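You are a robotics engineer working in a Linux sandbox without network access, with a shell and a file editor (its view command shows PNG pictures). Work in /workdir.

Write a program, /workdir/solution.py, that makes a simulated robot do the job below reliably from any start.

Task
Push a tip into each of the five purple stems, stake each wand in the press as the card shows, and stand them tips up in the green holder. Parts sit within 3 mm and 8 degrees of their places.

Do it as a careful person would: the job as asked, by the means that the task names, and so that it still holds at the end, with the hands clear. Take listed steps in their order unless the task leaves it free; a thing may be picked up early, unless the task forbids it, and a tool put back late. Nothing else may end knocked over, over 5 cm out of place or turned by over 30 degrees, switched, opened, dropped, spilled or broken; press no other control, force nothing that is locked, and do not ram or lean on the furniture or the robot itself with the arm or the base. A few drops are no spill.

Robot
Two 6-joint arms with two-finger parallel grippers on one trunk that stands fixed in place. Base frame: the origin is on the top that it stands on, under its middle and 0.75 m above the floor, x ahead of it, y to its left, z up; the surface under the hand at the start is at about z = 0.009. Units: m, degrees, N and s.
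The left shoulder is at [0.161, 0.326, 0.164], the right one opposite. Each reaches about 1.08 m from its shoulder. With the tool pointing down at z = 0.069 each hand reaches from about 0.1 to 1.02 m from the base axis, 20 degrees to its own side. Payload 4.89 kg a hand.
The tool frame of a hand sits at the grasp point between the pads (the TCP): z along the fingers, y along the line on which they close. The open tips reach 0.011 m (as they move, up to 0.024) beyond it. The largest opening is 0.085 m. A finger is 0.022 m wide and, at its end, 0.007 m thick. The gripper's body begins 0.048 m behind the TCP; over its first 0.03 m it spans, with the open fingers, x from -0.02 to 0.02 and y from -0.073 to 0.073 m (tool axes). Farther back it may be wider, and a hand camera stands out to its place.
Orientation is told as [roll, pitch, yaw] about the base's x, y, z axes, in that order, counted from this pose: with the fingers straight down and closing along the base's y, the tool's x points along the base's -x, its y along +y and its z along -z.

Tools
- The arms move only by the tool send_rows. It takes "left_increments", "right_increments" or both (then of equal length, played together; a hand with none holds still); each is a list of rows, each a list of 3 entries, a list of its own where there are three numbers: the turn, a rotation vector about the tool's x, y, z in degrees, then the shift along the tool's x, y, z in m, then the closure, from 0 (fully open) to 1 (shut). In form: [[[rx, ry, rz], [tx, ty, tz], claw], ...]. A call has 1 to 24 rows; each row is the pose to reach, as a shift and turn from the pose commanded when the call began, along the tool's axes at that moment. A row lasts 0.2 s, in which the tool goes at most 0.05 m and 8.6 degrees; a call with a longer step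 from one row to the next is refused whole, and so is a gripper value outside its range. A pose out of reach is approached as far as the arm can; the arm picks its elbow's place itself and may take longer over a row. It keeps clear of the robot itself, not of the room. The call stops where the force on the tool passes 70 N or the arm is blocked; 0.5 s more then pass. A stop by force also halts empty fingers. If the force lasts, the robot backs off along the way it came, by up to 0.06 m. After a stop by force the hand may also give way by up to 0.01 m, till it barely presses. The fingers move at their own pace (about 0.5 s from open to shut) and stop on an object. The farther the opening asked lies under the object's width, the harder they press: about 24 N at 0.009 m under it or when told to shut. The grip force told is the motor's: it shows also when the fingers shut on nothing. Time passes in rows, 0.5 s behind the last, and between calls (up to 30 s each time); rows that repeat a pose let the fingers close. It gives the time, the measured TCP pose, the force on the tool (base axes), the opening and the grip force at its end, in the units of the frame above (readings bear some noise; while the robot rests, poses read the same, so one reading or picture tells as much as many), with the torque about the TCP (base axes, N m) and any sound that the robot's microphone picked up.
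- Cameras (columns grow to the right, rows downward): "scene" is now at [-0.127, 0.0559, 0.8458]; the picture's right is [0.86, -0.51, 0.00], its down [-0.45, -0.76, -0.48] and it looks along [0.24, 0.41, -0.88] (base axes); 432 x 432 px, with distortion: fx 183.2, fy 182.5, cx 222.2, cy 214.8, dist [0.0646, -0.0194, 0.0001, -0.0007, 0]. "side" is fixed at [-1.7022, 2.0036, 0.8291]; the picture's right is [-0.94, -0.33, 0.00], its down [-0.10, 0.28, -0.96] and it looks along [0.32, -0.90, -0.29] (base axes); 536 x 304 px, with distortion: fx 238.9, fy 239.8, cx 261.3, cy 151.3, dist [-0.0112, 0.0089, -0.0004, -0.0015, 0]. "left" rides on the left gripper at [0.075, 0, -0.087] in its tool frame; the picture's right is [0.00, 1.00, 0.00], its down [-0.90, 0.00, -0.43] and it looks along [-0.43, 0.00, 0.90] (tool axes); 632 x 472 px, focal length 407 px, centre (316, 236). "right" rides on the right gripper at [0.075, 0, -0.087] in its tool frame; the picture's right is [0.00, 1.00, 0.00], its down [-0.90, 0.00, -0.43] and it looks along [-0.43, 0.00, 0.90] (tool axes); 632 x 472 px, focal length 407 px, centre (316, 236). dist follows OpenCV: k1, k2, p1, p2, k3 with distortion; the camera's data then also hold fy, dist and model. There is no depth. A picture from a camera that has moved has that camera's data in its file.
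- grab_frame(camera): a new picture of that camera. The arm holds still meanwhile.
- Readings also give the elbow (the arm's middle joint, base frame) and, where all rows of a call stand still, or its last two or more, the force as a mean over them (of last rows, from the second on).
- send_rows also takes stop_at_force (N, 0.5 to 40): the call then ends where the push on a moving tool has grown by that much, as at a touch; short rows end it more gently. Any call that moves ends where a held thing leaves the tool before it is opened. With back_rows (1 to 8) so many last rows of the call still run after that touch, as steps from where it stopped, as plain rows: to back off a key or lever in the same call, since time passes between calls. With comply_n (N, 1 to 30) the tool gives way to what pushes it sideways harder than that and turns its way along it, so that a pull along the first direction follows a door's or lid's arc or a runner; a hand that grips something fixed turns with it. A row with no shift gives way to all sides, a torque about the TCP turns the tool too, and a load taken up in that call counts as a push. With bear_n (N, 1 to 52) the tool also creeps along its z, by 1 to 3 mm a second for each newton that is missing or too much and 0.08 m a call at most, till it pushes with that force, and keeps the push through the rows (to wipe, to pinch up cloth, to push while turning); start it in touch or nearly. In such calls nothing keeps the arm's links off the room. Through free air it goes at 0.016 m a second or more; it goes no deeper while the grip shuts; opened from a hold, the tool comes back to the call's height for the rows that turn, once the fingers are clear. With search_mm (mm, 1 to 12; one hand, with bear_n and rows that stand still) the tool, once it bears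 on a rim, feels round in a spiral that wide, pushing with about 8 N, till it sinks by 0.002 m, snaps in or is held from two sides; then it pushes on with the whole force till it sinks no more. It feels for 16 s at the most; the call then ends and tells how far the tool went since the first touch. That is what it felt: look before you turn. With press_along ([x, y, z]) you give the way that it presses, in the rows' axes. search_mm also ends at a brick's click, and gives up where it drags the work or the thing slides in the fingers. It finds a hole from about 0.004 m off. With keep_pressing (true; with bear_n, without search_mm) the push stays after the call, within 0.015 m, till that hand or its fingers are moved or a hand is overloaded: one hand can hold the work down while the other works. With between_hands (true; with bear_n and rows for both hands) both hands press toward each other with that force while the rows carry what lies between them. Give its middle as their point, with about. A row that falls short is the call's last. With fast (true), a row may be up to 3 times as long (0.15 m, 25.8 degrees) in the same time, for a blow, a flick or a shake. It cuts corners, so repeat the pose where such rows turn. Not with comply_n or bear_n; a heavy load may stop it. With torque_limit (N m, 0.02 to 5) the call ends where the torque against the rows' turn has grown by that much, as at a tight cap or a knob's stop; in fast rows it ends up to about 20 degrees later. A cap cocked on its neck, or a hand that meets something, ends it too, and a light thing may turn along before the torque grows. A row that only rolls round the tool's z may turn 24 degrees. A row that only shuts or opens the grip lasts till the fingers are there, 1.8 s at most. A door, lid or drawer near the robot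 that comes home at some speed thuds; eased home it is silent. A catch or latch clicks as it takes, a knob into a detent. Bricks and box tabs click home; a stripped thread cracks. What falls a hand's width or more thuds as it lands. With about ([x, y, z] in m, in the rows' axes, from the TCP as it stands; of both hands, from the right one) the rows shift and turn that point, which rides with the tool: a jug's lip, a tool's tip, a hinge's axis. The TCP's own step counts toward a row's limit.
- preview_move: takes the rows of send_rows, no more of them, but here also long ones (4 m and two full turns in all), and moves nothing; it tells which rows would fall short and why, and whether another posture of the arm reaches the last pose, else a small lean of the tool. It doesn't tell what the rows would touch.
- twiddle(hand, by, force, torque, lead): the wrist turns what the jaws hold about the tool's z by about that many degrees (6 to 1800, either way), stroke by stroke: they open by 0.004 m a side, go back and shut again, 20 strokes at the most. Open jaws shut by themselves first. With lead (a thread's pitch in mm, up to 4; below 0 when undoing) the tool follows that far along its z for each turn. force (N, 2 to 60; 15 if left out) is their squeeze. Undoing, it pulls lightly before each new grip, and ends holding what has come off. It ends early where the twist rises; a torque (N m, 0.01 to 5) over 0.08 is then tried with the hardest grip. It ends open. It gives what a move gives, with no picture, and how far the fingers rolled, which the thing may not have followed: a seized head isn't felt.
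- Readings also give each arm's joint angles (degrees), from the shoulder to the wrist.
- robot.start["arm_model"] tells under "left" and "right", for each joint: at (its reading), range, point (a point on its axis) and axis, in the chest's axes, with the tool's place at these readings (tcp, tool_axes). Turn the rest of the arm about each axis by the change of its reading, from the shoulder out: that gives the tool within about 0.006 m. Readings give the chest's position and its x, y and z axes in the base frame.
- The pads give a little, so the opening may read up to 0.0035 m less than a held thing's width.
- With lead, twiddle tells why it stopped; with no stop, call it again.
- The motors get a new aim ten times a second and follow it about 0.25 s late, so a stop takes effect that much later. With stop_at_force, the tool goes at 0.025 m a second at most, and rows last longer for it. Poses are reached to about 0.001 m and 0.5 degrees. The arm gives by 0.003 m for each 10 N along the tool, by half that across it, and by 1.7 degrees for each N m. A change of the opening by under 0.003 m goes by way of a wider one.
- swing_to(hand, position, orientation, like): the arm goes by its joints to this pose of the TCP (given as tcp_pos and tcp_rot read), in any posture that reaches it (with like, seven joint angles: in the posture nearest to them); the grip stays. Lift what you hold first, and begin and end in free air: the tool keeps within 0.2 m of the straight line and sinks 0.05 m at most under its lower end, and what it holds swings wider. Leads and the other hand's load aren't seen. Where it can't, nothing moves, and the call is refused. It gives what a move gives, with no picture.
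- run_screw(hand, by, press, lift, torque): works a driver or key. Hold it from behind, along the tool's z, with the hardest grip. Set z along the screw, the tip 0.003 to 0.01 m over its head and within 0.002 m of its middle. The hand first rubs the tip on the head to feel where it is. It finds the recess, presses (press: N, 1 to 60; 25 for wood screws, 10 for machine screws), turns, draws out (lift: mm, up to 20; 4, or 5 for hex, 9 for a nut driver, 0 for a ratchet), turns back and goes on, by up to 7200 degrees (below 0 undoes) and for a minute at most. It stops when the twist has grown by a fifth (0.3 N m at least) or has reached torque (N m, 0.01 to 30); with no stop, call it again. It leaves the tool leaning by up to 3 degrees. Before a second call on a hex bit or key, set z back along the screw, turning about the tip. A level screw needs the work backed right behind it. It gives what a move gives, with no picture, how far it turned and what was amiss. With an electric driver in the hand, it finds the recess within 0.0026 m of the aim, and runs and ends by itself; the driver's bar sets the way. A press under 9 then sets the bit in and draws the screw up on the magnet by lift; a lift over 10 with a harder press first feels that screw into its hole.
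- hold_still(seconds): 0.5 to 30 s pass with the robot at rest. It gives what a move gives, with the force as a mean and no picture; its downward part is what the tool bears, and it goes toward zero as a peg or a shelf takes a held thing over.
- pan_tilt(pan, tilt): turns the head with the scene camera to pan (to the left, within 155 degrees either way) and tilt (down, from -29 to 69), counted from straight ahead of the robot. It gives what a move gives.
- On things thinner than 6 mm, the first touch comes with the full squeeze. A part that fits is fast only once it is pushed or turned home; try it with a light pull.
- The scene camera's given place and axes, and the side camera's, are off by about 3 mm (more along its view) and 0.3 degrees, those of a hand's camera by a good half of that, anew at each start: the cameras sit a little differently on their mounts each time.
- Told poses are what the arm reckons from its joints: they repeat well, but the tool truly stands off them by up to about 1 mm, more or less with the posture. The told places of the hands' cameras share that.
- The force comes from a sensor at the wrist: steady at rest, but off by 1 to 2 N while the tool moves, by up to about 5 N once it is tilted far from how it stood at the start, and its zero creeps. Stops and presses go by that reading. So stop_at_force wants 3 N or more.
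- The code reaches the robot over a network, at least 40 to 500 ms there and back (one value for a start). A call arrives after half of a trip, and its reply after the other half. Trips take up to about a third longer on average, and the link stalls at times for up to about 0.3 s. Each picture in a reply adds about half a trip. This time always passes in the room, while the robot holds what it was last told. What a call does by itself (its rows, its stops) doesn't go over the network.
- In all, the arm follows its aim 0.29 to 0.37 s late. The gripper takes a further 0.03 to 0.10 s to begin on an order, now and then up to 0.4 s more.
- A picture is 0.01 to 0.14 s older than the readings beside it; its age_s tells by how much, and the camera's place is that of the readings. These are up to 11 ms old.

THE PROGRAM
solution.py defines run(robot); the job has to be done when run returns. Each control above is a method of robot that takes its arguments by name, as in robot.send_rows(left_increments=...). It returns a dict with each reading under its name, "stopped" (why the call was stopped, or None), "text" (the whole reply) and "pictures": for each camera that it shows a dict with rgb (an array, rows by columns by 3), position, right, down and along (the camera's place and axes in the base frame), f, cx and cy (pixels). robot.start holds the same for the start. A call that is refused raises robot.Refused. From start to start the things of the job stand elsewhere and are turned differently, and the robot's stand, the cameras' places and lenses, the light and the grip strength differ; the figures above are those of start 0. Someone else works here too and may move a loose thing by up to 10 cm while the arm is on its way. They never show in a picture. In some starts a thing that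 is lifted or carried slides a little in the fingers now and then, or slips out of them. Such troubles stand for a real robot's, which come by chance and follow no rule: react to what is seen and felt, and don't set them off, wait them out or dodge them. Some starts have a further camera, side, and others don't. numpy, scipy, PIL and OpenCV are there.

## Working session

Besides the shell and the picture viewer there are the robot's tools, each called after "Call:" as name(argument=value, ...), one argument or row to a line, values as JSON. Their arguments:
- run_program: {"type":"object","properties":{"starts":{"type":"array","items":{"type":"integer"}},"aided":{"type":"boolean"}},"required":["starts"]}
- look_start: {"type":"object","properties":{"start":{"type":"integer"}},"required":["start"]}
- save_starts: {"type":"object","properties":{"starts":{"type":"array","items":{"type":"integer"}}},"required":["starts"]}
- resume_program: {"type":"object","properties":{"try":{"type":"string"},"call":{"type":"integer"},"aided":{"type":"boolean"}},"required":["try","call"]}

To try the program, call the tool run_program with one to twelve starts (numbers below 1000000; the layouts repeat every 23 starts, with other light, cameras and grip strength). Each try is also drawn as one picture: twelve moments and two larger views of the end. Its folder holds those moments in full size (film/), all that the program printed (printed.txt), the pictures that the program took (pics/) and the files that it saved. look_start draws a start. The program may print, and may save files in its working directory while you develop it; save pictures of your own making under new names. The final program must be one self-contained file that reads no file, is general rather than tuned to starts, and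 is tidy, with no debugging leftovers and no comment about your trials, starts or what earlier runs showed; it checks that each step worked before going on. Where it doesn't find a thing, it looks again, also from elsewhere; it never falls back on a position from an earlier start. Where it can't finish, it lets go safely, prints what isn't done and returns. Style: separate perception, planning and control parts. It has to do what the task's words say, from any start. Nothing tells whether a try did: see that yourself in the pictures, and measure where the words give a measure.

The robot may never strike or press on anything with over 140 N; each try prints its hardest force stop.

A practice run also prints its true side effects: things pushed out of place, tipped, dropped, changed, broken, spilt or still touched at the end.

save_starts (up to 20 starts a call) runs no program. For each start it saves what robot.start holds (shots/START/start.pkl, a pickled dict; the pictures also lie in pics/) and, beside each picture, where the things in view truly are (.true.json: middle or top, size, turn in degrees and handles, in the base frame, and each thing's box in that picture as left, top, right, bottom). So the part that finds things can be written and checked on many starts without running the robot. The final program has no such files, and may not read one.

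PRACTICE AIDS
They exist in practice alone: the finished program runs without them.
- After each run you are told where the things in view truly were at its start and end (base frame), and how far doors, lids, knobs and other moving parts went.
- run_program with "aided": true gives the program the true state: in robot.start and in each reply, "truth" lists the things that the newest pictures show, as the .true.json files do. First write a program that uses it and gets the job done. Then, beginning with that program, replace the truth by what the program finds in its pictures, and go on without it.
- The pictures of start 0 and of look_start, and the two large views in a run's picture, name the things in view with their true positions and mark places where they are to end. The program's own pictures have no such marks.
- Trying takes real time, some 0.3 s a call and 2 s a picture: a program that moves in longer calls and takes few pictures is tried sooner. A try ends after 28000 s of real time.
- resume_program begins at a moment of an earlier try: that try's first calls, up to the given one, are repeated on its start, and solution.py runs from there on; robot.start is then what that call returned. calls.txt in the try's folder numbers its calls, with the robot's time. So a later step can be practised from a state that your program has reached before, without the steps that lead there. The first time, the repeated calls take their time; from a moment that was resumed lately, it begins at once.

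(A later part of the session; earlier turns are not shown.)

```bash
cd /workdir; cat src/10_head.py src/30_kin.py src/31_grips.py
```

```text
"""Tip, stake and rack five lip-gloss wands.

Parts: dimensions, geometry, perception, planning, control, the job.
Lengths are in metres; angles are in degrees unless they are joint angles.
"""
import contextlib
import copy
import functools
import itertools
from dataclasses import dataclass, field
from typing import Callable

import cv2
import numpy as np
from scipy import ndimage
from scipy.optimize import linear_sum_assignment
from scipy.spatial.transform import Rotation

# ======================================================================
# Dimensions
# ======================================================================

X, Y, Z = np.eye(3)
WANDS = 5

# A stem is a cap with a hollow shaft; a tip is a head on a shank.
CAP_R, CAP_LEN = 0.009, 0.021
SHAFT_R, STEM_LEN = 0.00275, 0.054
HEAD_R, HEAD_LEN = 0.0027, 0.022
SHANK_R, SHANK_LEN = 0.0012, 0.006
TIP_LEN = HEAD_LEN + SHANK_LEN
WAND_LEN = STEM_LEN + HEAD_LEN

# The station in its own frame: origin on the bench under the anvil, x toward the stop.
RACK_Y = {"yellow": 0.285, "black": 0.355, "green": -0.285}
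HOLE_X = -0.024 + 0.042 * np.arange(WANDS)
RACK_X, RACK_HALF, RACK_TOP = (-0.045, 0.165), 0.017, 0.020
HOLE_R, HOLE_FLOOR = 0.0100, 0.011
PLATE_TOP, ANVIL_HALF, ANVIL_TOP = 0.010, (0.009, 0.040), 0.051
GROOVE_Y, GROOVE_Z, GROOVE_HALF = 0.015, 0.0457, 0.0037
STOP_X, STOP_HALF, STOP_TOP = 0.0255, 0.022, 0.065
TRIGGER_X, TRIGGER_Y, TRIGGER_TOP = (-0.049, -0.025), (-0.021, 0.027), 0.037
BENCH_EDGE = 0.43
LEVELS = (0, PLATE_TOP, RACK_TOP)
CARD_FOOT, CARD_HALF, CARD_RISE = (0.25, 0.225), 0.18, (0.137, 0.238)
CARD_LINE = (0.008, 0.164, 0.0245)  # the left end of its red line, from the middle of its foot

# Boxes are (x0, x1, y0, y1, z0, z1); tubes are (radius, points).
PRESS_BOXES = [
    (-0.062, 0.124, -0.160, 0.160, 0, PLATE_TOP),
    (-ANVIL_HALF[0], ANVIL_HALF[0], -ANVIL_HALF[1], ANVIL_HALF[1], 0, ANVIL_TOP),
    (STOP_X, STOP_X + 0.005, -STOP_HALF, STOP_HALF, 0, STOP_TOP),
    (STOP_X, 0.110, -0.020, 0.020, 0, 0.022),
    (*TRIGGER_X, *TRIGGER_Y, 0, TRIGGER_TOP),
    (0.168, 0.248, -0.035, 0.035, 0, 0.042),
]
MIRRORED_BOXES = [
    (-0.032, 0.032, 0.080, 0.104, 0, 0.078),
    (-0.058, 0.058, 0.080, 0.104, 0, 0.028),
    (-0.024, 0.024, 0.104, 0.155, 0.02, 0.071),
    (-0.047, 0.021, 0.216, 0.221, 0, 0.068),
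    (-0.047, -0.042, 0.135, 0.221, 0, 0.068),
]
MIRRORED_TUBES = [
    (0.006, [(0, 0.070, GROOVE_Z), (0, 0.080, GROOVE_Z)]),
    (0.001, [(0, 0.040, GROOVE_Z), (0, 0.070, GROOVE_Z)]),
    (0.0128, [(0, 0.155, GROOVE_Z), (0, 0.181, GROOVE_Z)]),
    (0.0098, [(0, 0.181, GROOVE_Z), (0, 0.206, GROOVE_Z)]),
    (0.005, [(0, 0.218, GROOVE_Z), (0, 0.223, GROOVE_Z)]),
    (0.009, [(0.019, 0.115, 0.07), (0.019, 0.115, 0.102)]),
    (0.009, [(0.019, 0.146, 0.07), (0.019, 0.146, 0.102)]),
    (0.006, [(0.019, 0.146, 0.080), (0.057, 0.171, 0.085), (0.093, 0.171, 0.087), (0.126, 0.162, 0.078),
             (0.150, 0.143, 0.067), (0.176, 0.100, 0.050), (0.191, 0.065, 0.036), (0.197, 0.035, 0.026)]),
    (0.006, [(0.019, 0.115, 0.080), (0.056, 0.140, 0.084), (0.078, 0.142, 0.088), (0.107, 0.137, 0.085),
             (0.132, 0.127, 0.074), (0.151, 0.103, 0.059), (0.167, 0.071, 0.040), (0.177, 0.035, 0.026)]),
]
SUPPLY_TUBES = [
    (0.006, [(0.207, -0.043, 0.012), (0.221, -0.066, 0.011), (0.229, -0.090, 0.007), (0.208, -0.138, 0.005),
             (0.200, -0.164, 0.009), (0.202, -0.180, 0.014), (0.211, -0.197, 0.018), (0.232, -0.200, 0.016)]),
    (0.006, [(0.296, -0.199, 0.013), (0.321, -0.199, 0.008), (0.352, -0.206, 0.004)]),
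]
ROOM_BOXES = [
    (-0.45, 0.45, -2.0, 0.6, -0.1, 0),
    (0.37, 0.60, -2.0, 2.0, 0, 2.0),
    (0.198, 0.270, -0.212, -0.188, 0.036, 0.054),
    (0.230, 0.300, -0.214, -0.186, 0, 0.054),
    (0.235, 0.285, -0.232, -0.168, 0, 0.008),
    (-0.09, 0.25, -1.2, -0.32, 0, 0.030),
    (-0.07, 0.18, -1.2, -0.48, 0, 0.090),
    (0.20, 0.40, -1.2, -0.47, 0, 0.300),
]

# The gripper.
FULL_GAP = 0.085
PAD_HALF, PAD_THICK, PAD_LEN = 0.011, 0.007, 0.0375
TOOL_DOWN = np.diag([-1.0, 1.0, -1.0])


# ======================================================================
# Geometry
# ======================================================================

def norm(v):
    return np.linalg.norm(v, axis=-1)


def unit(v):
    v = np.asarray(v, float)
    return v / np.maximum(norm(v), 1e-12)[..., None]


def lattice(*ranges):
    return np.array(list(itertools.product(*ranges)), float)


def heading(angle):
    return np.array([np.cos(np.radians(angle)), np.sin(np.radians(angle)), 0.0])


def bearing_of(v):
    return np.degrees(np.arctan2(v[1], v[0]))


def turn(axis, angle):
    return Rotation.from_rotvec(unit(axis) * np.radians(angle)).as_matrix()


def angle_between(a, b):
    return np.degrees(np.arccos(np.clip(unit(a) @ unit(b), -1, 1)))


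def across(axis):
    """Two unit vectors square to the axis and to each other; the first is level unless the axis is upright."""
    first = unit(np.cross(axis, X) if abs(axis[2]) > 0.9 else np.cross(Z, axis))
    return first, np.cross(axis, first)


@dataclass(frozen=True, eq=False)
class Pose:
    p: np.ndarray
    R: np.ndarray

    def apply(self, points):
        return np.asarray(points, float) @ self.R.T + self.p

    def local(self, points):
        return (np.asarray(points, float) - self.p) @ self.R

    def inverse(self):
        return Pose(-self.p @ self.R, self.R.T)

    def __mul__(self, other):
        return Pose(self.apply(other.p), self.R @ other.R)

    def shifted(self, shift):
        return Pose(self.p + shift, self.R)

    def rotvec(self):
        return Rotation.from_matrix(self.R).as_rotvec(degrees=True)

    @staticmethod
    def of(numbers):
        """From a shift and a rotation vector."""
        return Pose(np.array(numbers[:3], float), Rotation.from_rotvec(numbers[3:], degrees=True).as_matrix())


def between(start, goal, share):
    twist = Rotation.from_rotvec(share * (start.inverse() * goal).rotvec(), degrees=True)
    return Pose(start.p + share * (goal.p - start.p), start.R @ twist.as_matrix())


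def straight_line(start, goal, step=0.006):
    return [between(start, goal, share) for share in np.linspace(0, 1, 2 + int(norm(goal.p - start.p) / step))]


@dataclass(frozen=True, eq=False)
class Rod:
    """Where a stem, a tip or a wand is: the middle of its lower end, and the way it points."""
    foot: np.ndarray
    axis: np.ndarray

    def at(self, length):
        return self.foot + np.multiply.outer(length, self.axis)

    def moved(self, pose):
        return Rod(pose.apply(self.foot), pose.R @ self.axis)

    @property
    def lean(self):
        return angle_between(self.axis, Z)


def rod_frame(rod):
    """The frame with z along the rod; where that isn't upright, x is level and y points up."""
    return Pose(rod.foot, np.column_stack([*across(rod.axis), rod.axis]))


CAMERA_MOUNT = Pose(np.array([0.075, 0.0, -0.087]), turn(Y, -25.5) @ turn(Z, 90))


def finger_reach(gap):
    """How far the finger ends lie beyond the TCP at this opening."""
    return np.sqrt(0.0575 ** 2 - (gap / 2 - 0.0057) ** 2) - 0.033


def segment_distance(points, starts, ends):
    """Distances from n points to m segments, n by m."""
    along = ends - starts
    offset = points[:, None] - starts
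    share = np.clip((offset * along).sum(-1) / np.maximum((along * along).sum(-1), 1e-12), 0, 1)
    return norm(offset - share[..., None] * along)


def box_distance(points, boxes):
    """Signed distances from n points to m upright boxes, n by m."""
    out = np.maximum(boxes[:, 0::2] - points[:, None], points[:, None] - boxes[:, 1::2])
    return norm(np.maximum(out, 0)) + np.minimum(out.max(-1), 0)


# ======================================================================
# Planning
# ======================================================================

HOVER = 0.045  # how far above a part the hand stops to look at it


class ArmModel:
    """Kinematics of one arm, elbow up and wrist down. Joint angles are in radians."""

    LOW = np.radians([-165, -85, 12, -55, 18, -172])
    HIGH = np.radians([165, 95, 157.5, 262, 162, 172])

    def __init__(self, model, chest):
        point = np.array(model["point"]) + chest
        tcp = np.array(model["tcp"]) + chest
        hinge = np.array(model["axis"][1])

        def in_plane(v):
            return norm(v - (v @ hinge) * hinge)

        self.base = point[0]
        self.shoulder_offset = abs((point[1] - point[0]) @ hinge)
        self.wrist_offset = abs((point[5] - point[0]) @ hinge)
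        self.upper = in_plane(point[3] - point[1])
        self.fore = in_plane(point[4] - point[3])
        self.wrist = abs((tcp - point[5]) @ np.array(model["axis"][5]))
        self.tool = abs((tcp - point[5]) @ np.array(model["axis"][6]))

    def _chain(self, q):
        out = np.array([np.cos(q[0]), np.sin(q[0]), 0.0])
        left = np.array([-out[1], out[0], 0.0])
        elbow = self.base + self.upper * (np.sin(q[1]) * out + np.cos(q[1]) * Z)
        wrist = elbow + self.fore * (np.sin(q[1] + q[2]) * out + np.cos(q[1] + q[2]) * Z)
        dip = q[1] + q[2] - q[3]
        link = np.cos(dip) * out - np.sin(dip) * Z
        centre = wrist - self.wrist_offset * left + self.wrist * link
        z = -np.sin(q[4]) * (np.sin(dip) * out + np.cos(dip) * Z) - np.cos(q[4]) * left
        x = np.sin(q[5]) * np.cross(z, link) - np.cos(q[5]) * link
        return left, elbow, wrist, centre, Pose(centre + self.tool * z, np.c_[x, np.cross(z, x), z])

    def pose(self, q):
        return self._chain(q)[-1]

    def joints(self, pose):
        """The joint angles that give the pose, or None."""
        z = pose.R[:, 2]
        centre = pose.p - self.tool * z - self.base
        radius = norm(centre[:2])
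        if radius < self.wrist_offset + 0.02:
            return None
        pan = np.arctan2(centre[1], centre[0]) + np.arcsin(self.wrist_offset / radius)
        out = np.array([np.cos(pan), np.sin(pan), 0.0])
        dip = (np.arctan2(-z @ out, -z[2]) + np.pi) % (2 * np.pi) - np.pi
        link = np.cos(dip) * out - np.sin(dip) * Z
        far, high = (centre - self.wrist * link) @ out, centre[2] - self.wrist * link[2]
        cosine = (far ** 2 + high ** 2 - self.upper ** 2 - self.fore ** 2) / (2 * self.upper * self.fore)
        if abs(cosine) > 1:
            return None
        elbow = np.arccos(cosine)
        lift = np.arctan2(far, high) - np.arctan2(self.fore * np.sin(elbow), self.upper + self.fore * cosine)
        bend = np.arccos(np.clip(z[0] * out[1] - z[1] * out[0], -1, 1))
        roll = np.arctan2(-pose.R[:, 1] @ link, -pose.R[:, 0] @ link)
        q = np.array([pan, lift, elbow, lift + elbow - dip, bend, roll])
        return q if np.all((q > self.LOW) & (q < self.HIGH)) else None

    def links(self, q):
        """Capsules (start, end, radius) from the arm's foot to its flange."""
        left, elbow, wrist, centre, pose = self._chain(q)
        side = -self.shoulder_offset * left
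        bend = wrist - self.wrist_offset * left
        return [(self.base * [1, 1, 0], self.base - 0.09 * Z, 0.074),
                (self.base, self.base + 1.03 * side, 0.062),
                (self.base + side, elbow + side, 0.050),
                (elbow + 1.1 * side, elbow, 0.058),
                (elbow, wrist, 0.042),
                (wrist + 0.01 * left, bend, 0.045),
                (bend + 0.2 * (bend - centre), centre, 0.045),
                (centre - 0.02 * pose.R[:, 2], centre + 0.07 * pose.R[:, 2], 0.043)]


@functools.lru_cache(256)
def finger_points(gap):
    """Points over both fingers, in the tool's frame."""
    end, inner = finger_reach(gap), gap / 2
    depths = np.r_[np.arange(0, 0.02, 0.0025), np.linspace(0.02, PAD_LEN, 5)]
    one = np.r_[lattice(np.linspace(-PAD_HALF, PAD_HALF, 7), [inner, inner + PAD_THICK], end - depths),
                lattice(np.linspace(-0.007, 0.007, 4), [inner + 0.013], end - 0.006 - depths)]
    return np.r_[one, one * [1, -1, 1]]


@functools.lru_cache(256)
def body_spheres(gap):
    """Spheres (x, y, z, radius) over the finger linkage, the body and the camera, in the tool's frame."""
    end, inner = finger_reach(gap), gap / 2
    knuckle = (0.056 + 0.11 * gap, -0.067 - 0.28 * gap)
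    outer_link = np.linspace((inner + 0.025, end - 0.050), knuckle, 7)
    inner_link = np.linspace((inner + 0.008, end - 0.044), (0.013, -0.077), 7)
    spheres = []
    for link in (outer_link, inner_link):
        for k, (y, z) in enumerate(link):
            half = 0.008 if k < 2 else 0.013
            spheres += [(x, side * y, z, 0.009) for x in (-half, 0, half) for side in (-1, 1)]
    spheres += [(0, y, -0.068, 0.022) for y in (-0.018, 0, 0.018)]
    spheres += [(0.022 * heading(a)[0], 0.022 * heading(a)[1], -0.112, 0.019) for a in range(0, 360, 45)]
    spheres += [(0, 0, z, 0.040) for z in (-0.13, -0.15)]
    spheres += [(-0.046, y, z, 0.016) for y in (-0.008, 0.008) for z in (-0.092, -0.113)]
    spheres += [(0.082, y, -0.099, 0.021) for y in (-0.012, 0.012)] + [(0.052, 0, -0.113, 0.014)]
    return np.array(spheres)


def capsule_spheres(capsules):
    return np.concatenate([np.c_[np.linspace(a, b, n), np.full(n, r)]
                           for a, b, r in capsules for n in [2 + int(norm(b - a) / r)]])


class Capsules:
    def __init__(self, capsules):
        self.starts, self.ends, self.radii = (np.array(part, float) for part in zip(*capsules))

    def distance(self, points):
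        middle = points.mean(0)
        rough = segment_distance(middle[None], self.starts, self.ends)[0] - self.radii
        near = rough <= max(norm(points - middle).max() + 0.05, rough.min())
        return (segment_distance(points, self.starts[near], self.ends[near]) - self.radii[near]).min(1)


def part_capsules(rod, length):
    """Capsules round a tip, a stem or a wand, told apart by their length."""
    if length == TIP_LEN:
        return [(rod.at(HEAD_R), rod.at(length - HEAD_R), HEAD_R)]
    return [(rod.at(0.005), rod.at(CAP_LEN - 0.005), CAP_R + 0.001), (rod.at(CAP_LEN), rod.at(length - 0.002), SHAFT_R)]


class Obstacles:
    """The station, the card, the loose parts and the rest of the robot, as a distance field."""

    def __init__(self, station, card, capsules=()):
        self.station = station
        boxes = PRESS_BOXES + ROOM_BOXES + MIRRORED_BOXES
        boxes = boxes + [(a, b, -d, -c, e, f) for a, b, c, d, e, f in MIRRORED_BOXES]
        for y in RACK_Y.values():
            boxes.append((*RACK_X, y - RACK_HALF, y + RACK_HALF, 0, RACK_TOP))
            boxes.append((RACK_X[0] - 0.024, RACK_X[1] + 0.024, y - 0.012, y + 0.012, 0, 0.002))
            boxes.append((RACK_X[0] - 0.018, RACK_X[1] + 0.018, y - 0.005, y + 0.005, 0, 0.005))
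        self.boxes = np.array(boxes, float)
        tubes = SUPPLY_TUBES + MIRRORED_TUBES + [(radius, np.multiply(way, (1, -1, 1))) for radius, way in MIRRORED_TUBES]
        tubes = [(station.apply(a), station.apply(b), radius) for radius, way in tubes for a, b in zip(way, way[1:])]
        self.capsules = Capsules(tubes + list(capsules))
< truncated lines 369-420 >
...enate([pose.apply(corners) for pose in poses])) if poses else []
        return list(itertools.compress(poses, np.reshape(rooms, (-1, len(corners))).min(1) > 0.001))

    def strain(self, pose):
        """Zero in a comfortable posture, about one for each joint at its limit."""
        q = self.arm.joints(pose)
        slack = np.degrees(np.minimum(q - self.arm.LOW, self.arm.HIGH - q))
        return float((np.clip(1 - slack / [20, 15, 8, 15, 25, 12], 0, 1) ** 2).sum())

    def cost(self, pose, rise):
        """How awkward it is to come down to the pose from so far above it; infinite where that can't be done."""
        rooms, strain = np.full(2, np.inf), 0.0
        for share in (0, 1, 0.25, 0.6):
            stop = raised(pose, share * rise)
            rooms = np.minimum(rooms, self.rooms(stop))
            if rooms.min() < 0.001:
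                return np.inf
            strain = max(strain, self.strain(stop))
        return 1.5 * (np.clip(1 - rooms / (0.005, 0.008), 0, 1) ** 2).sum() + strain

    def travel(self, start, goal):
        """The cost of the joints' way between two poses."""
        q0, q1 = self.arm.joints(start), self.arm.joints(goal)
        return 0.0 if q0 is None else 0.1 * norm(q1 - q0)

    def lookouts(self, target, bearing, tilt, distance):
        """Free poses from which the camera sees the target from about this bearing and tilt, the nearest first."""
        changes = lattice(range(-45, 46, 15), (0, -10, 10, -20), (0, 0.04, 0.08))
        for swing, lean, back in changes[np.argsort(np.abs(changes) @ (1, 1.6, 450), kind="stable")]:
            pose = camera_pose(target, bearing + swing, tilt + lean, distance + back)
            if self.clearance(pose) > 0.012 and self.strain(pose) < 0.5:
                yield pose

    def _free(self, poses, margin):
        """Whether the arm gets along the poses smoothly and with this much room."""
        if any(self.clearance(poses[k]) < margin for k in sorted(range(len(poses)), key=lambda k: k % 8)):
            return False
        joints = [self.arm.joints(pose) for pose in poses]
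        return all(q is not None for q in joints) and np.degrees(np.abs(np.diff(joints, axis=0))).max() < 12

    def _swing(self, start, goal, margin):
        """Free poses from start to goal, turned as the joints would turn them, in a line or in an arc; or None."""
        q0, q1 = self.arm.joints(start), self.arm.joints(goal)
        shares = np.linspace(0, 1, 2 + int(max(norm(goal.p - start.p) / 0.008, np.degrees(np.abs(q1 - q0)).max() / 2.5)))
        arc = [self.arm.pose(q0 + share * (q1 - q0)) for share in shares]
        line = [Pose(start.p + share * (goal.p - start.p), pose.R) for share, pose in zip(shares, arc)]
        arc = [Pose(np.r_[a.p[:2], max(a.p[2], b.p[2])], a.R) for a, b in zip(arc, line)]
        return next((poses for poses in (line, arc) if self._free(poses, margin)), None)

    def _retreats(self, pose, margin):
        """Straight legs from the pose to where there is more room, the roomiest first."""
        ways = [Z, -pose.R[:, 2]] + [unit(heading(angle) + rise * Z) for angle in range(0, 360, 45) for rise in (0.2, 1.5)]
        ends = sorted((pose.shifted(far * way) for way in ways for far in (0.03, 0.08)), key=self.clearance, reverse=True)
        legs = (straight_line(pose, end) for end in ends if self.clearance(end) > 0.004)
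        return list(itertools.islice((leg for leg in legs if self._free(leg, margin)), 4))

    def _detour(self, outs, ins):
        """Legs out along one retreat and in along another, by way of poses picked by chance; or None."""
        chance = np.random.default_rng(0)
        trees = [[leg] for leg in outs], [[leg] for leg in ins]
        q0, q1 = (self.arm.joints(legs[0][-1]) for legs in (outs, ins))
        for tried in range(400):
            via = self.arm.pose(q0 + chance.random() * (q1 - q0) + chance.normal(0, 0.15 + tried / 1000, 6))
            if self.clearance(via) < 0.012:
                continue
            ways = []
            for tree in trees:
                for legs in sorted(tree, key=lambda legs: self.travel(legs[-1][-1], via))[:2]:
                    swing = self._swing(legs[-1][-1], via, 0.004)
                    if swing:
                        tree.append(legs + [swing])
                        ways.append(tree[-1])
                        break
            if len(ways) == 2:
                return ways[0] + [leg[::-1] for leg in ways[1][::-1]]
        return None

    def way(self, start, goal):
        """Legs of poses from start to goal: up, across and down, no higher than needed. None if there is no way."""
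        low, top = sorted((start.p[2], goal.p[2]))
        levels = [low] + [top + rise for rise in (0, 0.02, 0.04, 0.07, 0.10, 0.14, 0.19, 0.25)]
        tightest = {start: min(self.clearance(start) - 0.001, 0.0), goal: -0.001}

        @functools.lru_cache(None)
        def rising(pose, level, margin):
            leg = straight_line(pose, raised(pose, max(level - pose.p[2], 0)))
            return leg if self.clearance(leg[-1]) >= margin and self._free(leg, tightest[pose]) else None

        for margin, level in itertools.product((0.009, 0.004), levels):
            up, down = rising(start, level, margin), rising(goal, level, margin)
            swing = up and down and self._swing(up[-1], down[-1], margin)
            if swing:
                return [up, swing, down[::-1]]
        outs, ins = (self._retreats(pose, tightest[pose]) for pose in (start, goal))
        return self._detour(outs, ins) if outs and ins else None


def raised(pose, rise):
    """The pose so far above this one that a part between the fingers stays between them."""
    return pose.shifted(rise * unit(Z - pose.R[2, 1] * pose.R[:, 1]))


def carried(pose, rod, goal, hinge=None):
    """Where the pose gets to if it goes along with the rod to the goal, turned only about the hinge if there is one."""
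    twist = np.cross(rod.axis, goal.axis)
    twist = twist if hinge is None else (twist @ hinge) * hinge
    axes = turn(twist, np.degrees(np.arctan2(norm(twist), rod.axis @ goal.axis)))
    return Pose(goal.foot + axes @ (pose.p - rod.foot), axes @ pose.R)


def probes(radius):
    """Level offsets at which to try a hole: none at first, then two rings."""
    return [np.zeros(3)] + [size * radius * heading(angle + 30 * size) for size in (1, 2) for angle in range(0, 360, 60)]


def camera_pose(target, bearing, tilt, distance):
    """The tool's pose when its camera faces the target from this bearing, so far tilted from the vertical."""
    cos, sin = heading(tilt)[:2]
    along, right = -sin * heading(bearing) - cos * Z, np.cross(heading(bearing), Z)
    axes = np.c_[right, np.cross(along, right), along] @ CAMERA_MOUNT.R.T
    return Pose(target - distance * along - axes @ CAMERA_MOUNT.p, axes)


NARROW_ROLLS = (0, -12, 12)
WIDE_ROLLS = NARROW_ROLLS + (-24, 24, -36, 36, -50, 50)


def finger_end_pose(point, axes, gap):
    """The pose that puts the middle between the finger ends at the point."""
    return Pose(point - finger_reach(gap) * axes[:, 2], axes)


def height_over_trigger(pose):
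    """How far the ends of the fingers that hold a cap are above the trigger; the pose is in the station's frame."""
    ends = pose.apply(lattice(np.linspace(-PAD_HALF, PAD_HALF, 100), [0], [finger_reach(2 * CAP_R)]))
    return ends[ends[:, 0] < TRIGGER_X[1], 2].min(initial=ends[:, 2].max()) - TRIGGER_TOP


@functools.lru_cache(None)
def rolled(angle):
    return Pose(np.zeros(3), turn(Z, angle))


@dataclass(frozen=True, eq=False)
class Grip:
    """How the fingers hold a rod: the tool's pose in the rod's frame, and how far it may roll round a lying one."""
    tool: Pose
    width: float
    opening: float
    cost: float
    rolls: tuple = NARROW_ROLLS

    def poses(self, rod, rolls=None):
        """The grip from all round an upright rod, or from above a lying one."""
        frame, angles = rod_frame(rod), range(0, 360, 15) if abs(rod.axis[2]) > 0.86 else rolls or self.rolls
        return [pose for angle in angles for pose in [frame * rolled(angle) * self.tool] if pose.R[2, 2] < 0.01]

    @property
    def fingers(self):
        return self.tool.apply(finger_points(self.width))


def slanted_axes(slant):
    """Tool axes in a rod's frame. At slant 0 the fingers come end on over its top, at 90 square to it; above 0 the
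    camera is on the side of its top, below 0 on the side of its foot."""
    cos, sin = heading(abs(slant))[:2]
    closing, ahead = (X if slant < 0 else -X), -sin * Y - cos * Z
    return np.c_[np.cross(closing, ahead), closing, ahead]


def side_grip(slant, along, beyond, width, opening, cost):
    """The grip that has the middle of the finger ends so far along the rod and so far beyond its axis."""
    return Grip(finger_end_pose(along * Z - beyond * Y, slanted_axes(slant), width), width, opening, cost)


def shaft_grips(rod):
    """Grips on the shaft with which a stem or a wand can be stood in a hole."""
    slants, best = ((0, 15, 30, 45, 60), 0) if rod.lean < 30 else ((15, 25, 35, 45, 55, 65, 75), rod.lean / 2)
    places = [(0.036, 0, 0.021, 0), (0.036, 0, 0.013, 0.6)]
    places += [(0.046, aside, 0.0105, 1.2 + 50 * abs(aside)) for aside in ((0, -0.005, 0.005) if rod.lean < 30 else (0,))]
    grips = []
    for slant, side, (along, aside, opening, cost) in itertools.product(slants, (1, -1), places):
        cos, sin = heading(slant)[:2]
        beyond = min(0.004 * sin, 0.0065 - PAD_HALF * cos) if rod.lean > 60 else 0.002 * sin + aside
        if (slant or side > 0) and (slant < 20 or not aside):
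            grips.append(side_grip(side * slant, along, beyond, 2 * SHAFT_R, opening,
                                   abs(slant - best) / 50 + 0.2 * (side > 0 and slant > 20) + cost))
    return grips


def cap_grips():
    """Grips on the cap that keep the fingers off the trigger while the wand lies in the press."""
    grips = []
    for slant in (60, 55, 50, 45, 40):
        cos, sin = heading(slant)[:2]
        start, corner = (0.0138, 0.0182) if slant == 60 else (0.0145, 0.007 / cos)
        ahead = corner - PAD_HALF
        grips.append(side_grip(slant, start + ahead * sin, ahead * cos, 2 * CAP_R, 0.028, (60 - slant) / 60))
    return grips


def staking_grips():
    """Grips on the cap, so deep that the fingers trip the trigger just as the wand lies flat in the groove."""
    return [side_grip(65, 0.0203, 0.0067, 2 * CAP_R, 0.028, 0), side_grip(60, 0.0200, 0.0059, 2 * CAP_R, 0.028, 0.5)]


def tip_grips(rod):
    """Grips on a tip's head that leave its shank free."""
    if rod.lean < 30:
        return [side_grip(slant, 0.013 + 0.005 * sin, 0.002 * sin, 2 * HEAD_R, 0.015, abs(slant) / 40 + 0.1 * (slant > 0))
                for slant in (0, 10, -10, 20, -20, 30, -30, 45, -45, 60, -60) for sin in [abs(heading(slant)[1])]]
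    return [side_grip(side * slant, 0.020 - 0.002 * cos, 0.0015 - PAD_HALF * cos, 2 * HEAD_R, opening,
                      (90 - slant) / 30 + 0.2 * (side < 0) + cost)
            for slant in (90, 85, 75, 65, 55, 45) for cos in [heading(slant)[0]] for side in (1, -1)
            for opening, cost in ((0.015, 0), (0.010, 0.6))]


def loose_grips(rod, length):
    """Any grip with which a part can be taken out of a tight spot: from the side, or by its two ends."""
    if length == TIP_LEN:
        spots = [(0.017, HEAD_R, 0), (0.009, HEAD_R, 0.4), (0.024, HEAD_R, 0.6)]
        spans, depths = [(TIP_LEN, 0.0012), (TIP_LEN, 0)], [(0.0015, 0)]
    else:
        spots = [(0.0105, CAP_R, 0), (0.003, CAP_R, 0.5), (0.018, CAP_R, 0.4), (0.034, SHAFT_R, 0.2),
                 (0.050, SHAFT_R, 0.7)] + [(0.066, HEAD_R, 1.0)] * (length == WAND_LEN)
        spans, depths = [(CAP_LEN, -0.004), (length, 0.003)], [(0.005, 0), (0.002, 0.5)]
    grips = []
    for (along, radius, cost), (depth, shallow), aside, slant in itertools.product(
            spots, depths, (0, -0.008, 0.008), [-0.1, *range(-180, 181, 5)]):
        axes = slanted_axes(slant)
        grip = Grip(finger_end_pose(along * Z + axes @ (aside, 0, depth), axes, 2 * radius), 2 * radius, 2 * radius + 0.006,
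                    abs(abs(slant) - rod.lean) / 60 + cost + shallow + 40 * abs(aside), WIDE_ROLLS)
        _, up, ahead = grip.fingers.T
        if length == TIP_LEN or radius == CAP_R or not np.any((ahead < CAP_LEN + 0.002) & (np.abs(up) < CAP_R + 0.002)):
            grips.append(grip)
    for (span, depth), aside, side in itertools.product(spans, (0, -0.005, 0.005, -0.0098, 0.0098), (1, -1)):
        axes = np.c_[side * X, side * Z, -Y]
        grips.append(Grip(finger_end_pose(span / 2 * Z + axes @ (aside, 0, depth), axes, span), span, span + 0.007,
                          0.8 + 10 * span + 40 * abs(aside) + 0.5 * (depth == 0), WIDE_ROLLS))
    return grips


@dataclass(frozen=True, eq=False)
class Goal:
    """Where a part is to go. grips(rod) gives the grips that serve, targets(grip) pairs of rod and cost.
    With no targets, the part is only to be gripped."""
    grips: Callable
    targets: Callable = None


@dataclass(frozen=True, eq=False)
class Transfer:
    """How a part is moved: the grip, the tool's poses at both ends, and where the part is let go."""
    grip: Grip
    pick: Pose
    place: Pose
    target: Rod
    cost: float

    @property
    def frees(self):
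        """Whether it only takes the part out of a tight spot."""
        return self.grip.rolls == WIDE_ROLLS


def plan_transfer(arm, obstacles, start, rod, goal, failed=()):
    """The easiest transfer of the rod to the goal, or None. Grips like those that have failed count as hard."""
    def likeness(pose):
        return sum(np.exp(-norm(pose.p - other.p) / 0.02 - norm((pose.R - other.R).ravel())) for other in failed)

    best = Transfer(None, None, None, None, np.inf)
    for grip in sorted(goal.grips(rod), key=lambda grip: grip.cost):
        if grip.cost + 0.3 >= best.cost:
            break
        planner = Planner(arm, obstacles, grip.opening)
        picks = [(cost + grip.cost + 0.5 * planner.travel(start, pose) + 3 * likeness(pose), pose)
                 for pose in planner.fitting(grip.poses(rod)) for cost in [planner.cost(pose, HOVER)] if cost < best.cost]
        least, easiest = min(picks, key=lambda pick: pick[0], default=(np.inf, None))
        if goal.targets is None and least < best.cost:
            best = Transfer(grip, easiest, easiest, rod, least)
        for target, extra in goal.targets(grip) if least < best.cost else ():
            for place in grip.poses(target, NARROW_ROLLS) if least + extra < best.cost else ():
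                cost = extra + planner.cost(place, HOVER)
                for pick_cost, pick in picks if least + cost < best.cost else ():
                    total = cost + pick_cost + planner.travel(pick, place)
                    if total < best.cost:
                        best = Transfer(grip, pick, place, target, total)
    return best if best.grip else None
```

```bash
cd /workdir; sed -n 145,205p src/30_kin.py; cat src/32_world.py src/40_hand.py
```

```text
            boxes.append((RACK_X[0] - 0.018, RACK_X[1] + 0.018, y - 0.005, y + 0.005, 0, 0.005))
        self.boxes = np.array(boxes, float)
        tubes = SUPPLY_TUBES + MIRRORED_TUBES + [(radius, np.multiply(way, (1, -1, 1))) for radius, way in MIRRORED_TUBES]
        tubes = [(station.apply(a), station.apply(b), radius) for radius, way in tubes for a, b in zip(way, way[1:])]
        self.capsules = Capsules(tubes + list(capsules))
        self.card_face = card * Pose(np.zeros(3), turn(Y, angle_between(Z, (CARD_RISE[0], 0, CARD_RISE[1]))))
        self.card_box = np.array([[-0.002, 0.06, -CARD_HALF - 0.005, CARD_HALF + 0.005, 0, norm(CARD_RISE) + 0.004]])

    def distance(self, points):
        local = self.station.local(points)
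        middle = local.mean(0)
        rough = box_distance(middle[None], self.boxes)[0]
        near = rough <= max(norm(local - middle).max() + 0.05, rough.min())
        return np.minimum.reduce([box_distance(local, self.boxes[near]).min(1), self.capsules.distance(points),
                                  box_distance(self.card_face.local(points), self.card_box)[:, 0]])


class Planner:
    """Judges poses and finds ways for one arm among given obstacles."""

    BODY_MARGIN, ARM_MARGIN, SHOULDER_MARGIN = 0.003, 0.012, 0.026

    def __init__(self, arm, obstacles, gap, load=(), caution=0.0):
        self.arm, self.obstacles, self.guard = arm, obstacles, self.SHOULDER_MARGIN + caution
        self.fingers, self.body = finger_points(gap), body_spheres(gap)
        self.load = capsule_spheres(load) if load else None

    def rooms(self, pose):
        """The least room round the fingers, and round the rest of hand and arm; below zero where it can't be."""
        q = self.arm.joints(pose)
        if q is None:
            return -1.0, -1.0
        body, radii = pose.apply(self.body[:, :3]), self.body[:, 3]
        room = (self.obstacles.distance(body) - radii).min() - self.BODY_MARGIN
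        if room < -0.004:
            return room, room
        fingers, links = pose.apply(self.fingers), self.arm.links(q)
        limb = capsule_spheres(links[3:])
        return self.obstacles.distance(fingers).min(), min(
            room,
            (self.obstacles.distance(limb[:, :3]) - limb[:, 3]).min() - self.ARM_MARGIN,
            (Capsules(links[3:5]).distance(body) - radii).min() - self.ARM_MARGIN,
            (Capsules(links[:3]).distance(body) - radii).min() - self.guard,
            Capsules(links[:3]).distance(fingers).min() - self.guard)

    def load_room(self, pose):
        if self.load is None:
            return np.inf
        return (self.obstacles.distance(pose.apply(self.load[:, :3])) - self.load[:, 3]).min()

    def clearance(self, pose):
        return min(*self.rooms(pose), self.load_room(pose))

    def fitting(self, poses):
        """Those of the poses in which the corners of the pads are free; a quick first test."""
        corners = self.fingers[np.abs(self.fingers[:, 0]) == PAD_HALF][::13]
        rooms = self.obstacles.distance(np.concatenate([pose.apply(corners) for pose in poses])) if poses else []
        return list(itertools.compress(poses, np.reshape(rooms, (-1, len(corners))).min(1) > 0.001))

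    def strain(self, pose):
        """Zero in a comfortable posture, about one for each joint at its limit."""
@dataclass(eq=False)
class Part:
    rod: Rod
    length: float
    staked: bool = False
    lost: bool = False
    setbacks: int = 0
    failed_grips: list = field(default_factory=list)


def reclaim(parts, rods):
    """Puts the lost ones of the parts at the nearest of the rods. Gives the rods that are left over."""
    lost = [part for part in parts if part.lost]
    distances = np.reshape([norm(rod.foot - part.rod.foot) for part in lost for rod in rods], (len(lost), len(rods)))
    rows, columns = linear_sum_assignment(distances)
    for row, column in zip(rows, columns):
        lost[row].rod, lost[row].lost = rods[column], False
    return [rod for column, rod in enumerate(rods) if column not in columns]


class World:
    """What is known of the station and the parts."""

    def __init__(self, arm, station, body):
        self.arm, self.body = arm, body
        self.station, self.card = station, station * Pose(np.r_[CARD_FOOT, 0] - 0.04 * X, np.eye(3))
        self.stems, self.tips, self.stem_count = [], [], WANDS

    def all_known(self):
        return len(self.stems) == self.stem_count and not any(part.lost for part in self.stems + self.tips)

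    def give_up_lost(self):
        self.stems, self.tips = ([part for part in parts if not part.lost] for parts in (self.stems, self.tips))
        self.stem_count = len(self.stems)

    def rack(self, colour):
        return self.station * Pose(RACK_Y[colour] * Y, np.eye(3))

    def holes(self, colour):
        """Where parts stand in the rack."""
        floor = RACK_TOP - SHANK_LEN if colour == "black" else HOLE_FLOOR
        return [Rod(self.rack(colour).apply((x, 0, floor)), Z) for x in HOLE_X]

    def groove(self):
        """Where a wand lies in the press."""
        return Rod(np.array([STOP_X - WAND_LEN, GROOVE_Y, GROOVE_Z]), X).moved(self.station)

    def stands_in(self, part, colour):
        return not part.lost and part.rod.lean < 6 and any(
            norm(part.rod.foot - hole.foot) < 0.003 for hole in self.holes(colour))

    def in_press(self, rod):
        groove = self.groove()
        return norm(rod.foot - groove.foot) < 0.012 and angle_between(rod.axis, groove.axis) < 12

    def capsules(self, *without):
        return [capsule for part in self.stems + self.tips if part not in without and not part.lost
                for capsule in part_capsules(part.rod, part.length)]

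    def obstacles(self, *without):
        return Obstacles(self.station, self.card, self.body + self.capsules(*without))

    def free_holes(self, colour, without=None):
        others = Capsules(self.body + self.capsules(without))
        return [hole for hole in self.holes(colour) if others.distance(hole.at([0.012, 0.025])).min() > CAP_R + 0.002]

    def standing(self, holes):
        """The goal of standing a stem or a wand in one of the holes, rather an early one."""
        def targets(grip):
            short = max(RACK_TOP - HOLE_FLOOR + 0.0015 - grip.fingers[:, 2].min(), 0.0015)
            return [(Rod(hole.at(short), Z), 0.25 * k) for k, hole in enumerate(holes)]

        return Goal(lambda rod: cap_grips() if self.in_press(rod) else shaft_grips(rod), targets)

    def laying(self):
        """The goal of holding a wand over the groove, tip down and a little short of the stop."""
        rod = Rod(self.groove().at(-0.0025) + 0.008 * Z, self.station.R @ turn(Y, 4) @ X)
        return Goal(lambda _: staking_grips(), lambda _: [(rod, 0)])

    @staticmethod
    def tipping(stem):
        return Goal(tip_grips, lambda grip: [(Rod(stem.rod.at(STEM_LEN - SHANK_LEN), Z), 0)])

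    def plan(self, start, part, goal):
        return plan_transfer(self.arm, self.obstacles(part), start, part.rod, goal, part.failed_grips)

    def clear_spots(self, part):
        """Places on the bench where the part can lie with room round it, the roomiest first."""
        obstacles, spots = self.obstacles(part), []
        places = self.station.apply(lattice(np.arange(-0.16, 0.23, 0.03), np.arange(-0.24, BENCH_EDGE - 0.07, 0.02), [0.024]))
        places = places[(obstacles.distance(places) > 0.022) & (norm((places - self.arm.base)[:, :2]) > 0.18)]
        height = 0.001 + (HEAD_R if part.length == TIP_LEN else CAP_R)
        for place, angle in itertools.product(places, range(0, 360, 30)):
            rod = Rod(place - 0.015 * heading(angle), heading(angle))
            if obstacles.distance(rod.at(np.linspace(0, part.length, 5))).min() > 0.022:
                room = obstacles.distance(rod.at([-0.03, 0.03, 0.09]) + 0.056 * Z).min()
                spots.append((room - 0.05 * norm(place - part.rod.foot), Rod(np.r_[rod.foot[:2], height], rod.axis)))
        return [rod for _, rod in sorted(spots, key=lambda spot: -spot[0])]

    def plan_freeing(self, start, part, goal):
        """A transfer that lays the part where it can be taken up for the goal."""
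        obstacles, spots = self.obstacles(part), self.clear_spots(part)
        easily = Goal(lambda rod: sorted(goal.grips(rod), key=lambda grip: grip.cost)[:8], goal.targets)

        @functools.lru_cache(None)
        def onward(spot):
            transfer = plan_transfer(self.arm, obstacles, start, Rod(spot.foot - 0.001 * Z, spot.axis), easily)
            return transfer.cost if transfer else np.inf

        def targets(grip):
            planner = Planner(self.arm, obstacles, grip.opening)
            reached = (spot for spot in spots if any(planner.cost(pose, HOVER) < 1 for pose in grip.poses(spot, [0])))
            useful = (spot for spot in itertools.islice(reached, 60) if onward(spot) < 3)
            return [(spot, 0.3 * onward(spot)) for spot in itertools.islice(useful, 2)]

        return self.plan(start, part, Goal(lambda rod: loose_grips(rod, part.length), targets))

    def setting_down(self, planner, start, part, hold):
        """Poses that have the held part, tilted as it is, a little above a clear spot."""
        rod = hold.moved(start)
        for spot in self.clear_spots(part):
            pose = Pose(start.p, turn(Z, bearing_of(spot.axis) - bearing_of(rod.axis)) @ start.R)
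            ends = hold.moved(pose).at(np.array([0, part.length]))
            pose = pose.shifted(np.r_[(spot.at(part.length / 2) - ends.mean(0))[:2], 0.03 - ends[:, 2].min()])
            if planner.cost(pose.shifted(-0.012 * Z), HOVER) < 1:
                yield pose

    def reserved_grip(self, start, part, loose):
        """Of the grips that would get the stem if the other loose ones were gone, the best, as a transfer."""
        obstacles = self.obstacles(*loose)
        return (plan_transfer(self.arm, obstacles, start, part.rod, Goal(shaft_grips))
                or plan_transfer(self.arm, obstacles, start, part.rod, Goal(lambda rod: loose_grips(rod, STEM_LEN))))

    def harmless_holes(self, part, reserved):
        """The free yellow holes in which the stem would be least in the way of the reserved grips."""
        def harm(hole):
            obstacles = Obstacles(self.station, self.card, part_capsules(hole, STEM_LEN))
            return sum(Planner(self.arm, obstacles, transfer.grip.opening).cost(transfer.pick, HOVER) == np.inf
                       for other, transfer in reserved.items() if transfer and other is not part)

        harms = {hole: harm(hole) for hole in self.free_holes("yellow", part)}
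        return [hole for hole in harms if harms[hole] == min(harms.values())]

    def plan_racking(self, start, loose):
        """Which of the loose stems to move next, and how. Those in tight spots go first, while there is most room."""
        reserved = {part: self.reserved_grip(start, part, loose) for part in loose}
        order = sorted(filter(reserved.get, loose), key=lambda part: part.setbacks - reserved[part].cost - part.rod.lean / 45)
        for part in order:
            goal = self.standing(self.harmless_holes(part, reserved))
            transfer = (self.plan_freeing if reserved[part].frees else self.plan)(start, part, goal)
            if transfer and (transfer.frees or transfer.cost < reserved[part].cost + 1.3):
                return part, transfer
        for plan, part in itertools.product((self.plan, self.plan_freeing), order):
            transfer = plan(start, part, self.standing(self.free_holes("yellow", part)))
            if transfer:
                return part, transfer
        return loose[0], None


# ======================================================================
# Control
# ======================================================================

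class Setback(Exception):
    """A step didn't work; the job looks again and goes on from what it sees."""


def spaced(path, step, twist, eased=False):
    """Poses along the path that lie no more than the step and the twist apart."""
    costs = [max(norm(b.p - a.p) / step, norm((a.inverse() * b).rotvec()) / twist, 1e-9) for a, b in zip(path, path[1:])]
    marks = np.r_[0, np.cumsum(costs)]
    strides = np.ones(int(np.ceil(marks[-1])))
    if eased and marks[-1] > 0.2:
        strides = np.r_[0.4, strides[1:], 0.5, 0.2]
    places = np.interp(np.cumsum(strides) / strides.sum() * marks[-1], marks, range(len(path)))
    return [between(path[k], path[k + 1], place - k) for place in places for k in [min(int(place), len(path) - 2)]]


class Hand:
    """One arm's hand: sends it along poses and keeps its last readings."""

    def __init__(self, robot, side):
        self.robot, self.side, self.reply = robot, side, robot.start
        self.aim = self.pose
        self.closure = float(np.clip(1 - self.gap / FULL_GAP, 0, 1))
        self.heard = ""

    def reading(self, name):
        return np.array(self.reply[f"{self.side}_{name}"], float)

    @property
    def pose(self):
        axes = Rotation.from_euler("xyz", self.reading("tcp_rot"), degrees=True).as_matrix() @ TOOL_DOWN
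        return Pose(self.reading("tcp_pos"), axes)

    @property
    def gap(self):
        return float(np.clip(self.reading("finger_gap"), 0, FULL_GAP))

    @property
    def force(self):
        return self.reading("force")

    def send(self, poses, **options):
        """One row for each pose. Tells why the hand stopped early: "touch", "loss", "block" or "limit"; else None."""
        for first in range(0, len(poses), 24):
            start, batch = self.aim, poses[first:first + 24]
            steps = [start.inverse() * pose for pose in batch]
            rows = [[step.rotvec().tolist(), step.p.tolist(), self.closure] for step in steps]
            self.reply = self.robot.send_rows(**{self.side + "_increments": rows}, **options)
            self.heard += " ".join(line for line in self.reply["text"].splitlines() if line.startswith("heard"))
            self.aim, stopped = batch[-1], self.reply["stopped"]
            if stopped and "as was asked" in stopped:
                line = [pose for a, b in zip([start] + batch, batch) for pose in straight_line(a, b, 0.0001)]
                self.aim = line[np.argmin(norm(np.array([pose.p for pose in line]) - self.pose.p))]
                return "touch"
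            miss = self.aim.inverse() * self.pose
            if stopped or "out of reach" in self.reply["text"] or norm(miss.p) > 0.008 or norm(miss.rotvec()) > 4:
                log("STOP", stopped, self.force, self.pose.p - self.aim.p, [k for k in self.reply["text"].splitlines() if "reach" in k])  # dev
                self.aim = self.pose
                return "limit" if not stopped else "loss" if "left the tool" in stopped else "block"
        return None

    def follow(self, legs, step=0.035):
        """Through free air along the legs, easing into and out of each, and to rest."""
        return self.send([pose for leg in legs for pose in spaced(leg, step, 8.0, eased=True)] + [legs[-1][-1]] * 2)

    def move(self, pose, step=0.012, rest=0, **options):
        """Straight to the pose, by no more than the step in a row, with some rows of rest at the end."""
        return self.send(spaced([self.aim, pose], step, 4.0) + [pose] * rest, **options)

    def shift(self, shift, **options):
        return self.move(self.aim.shifted(shift), **options)

    def grip(self, *gaps):
        """Sets the opening to each of the gaps in turn."""
        rows = [[[0, 0, 0], [0, 0, 0], 1 - gap / FULL_GAP] for gap in gaps]
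        self.reply, self.closure = self.robot.send_rows(**{self.side + "_increments": rows}), rows[-1][-1]

    def squeeze(self):
        self.grip(0, 0)

    def pinch(self, width, opening):
        """Holds a thin part lightly, so that it doesn't jump. The fingers come from the opening, and were shut before."""
        self.grip(width - 0.0007, width - 0.0007)
        if self.reading("grasp_force") < 2:
            self.grip(opening)
            self.grip(width - 0.001, width - 0.001)
```

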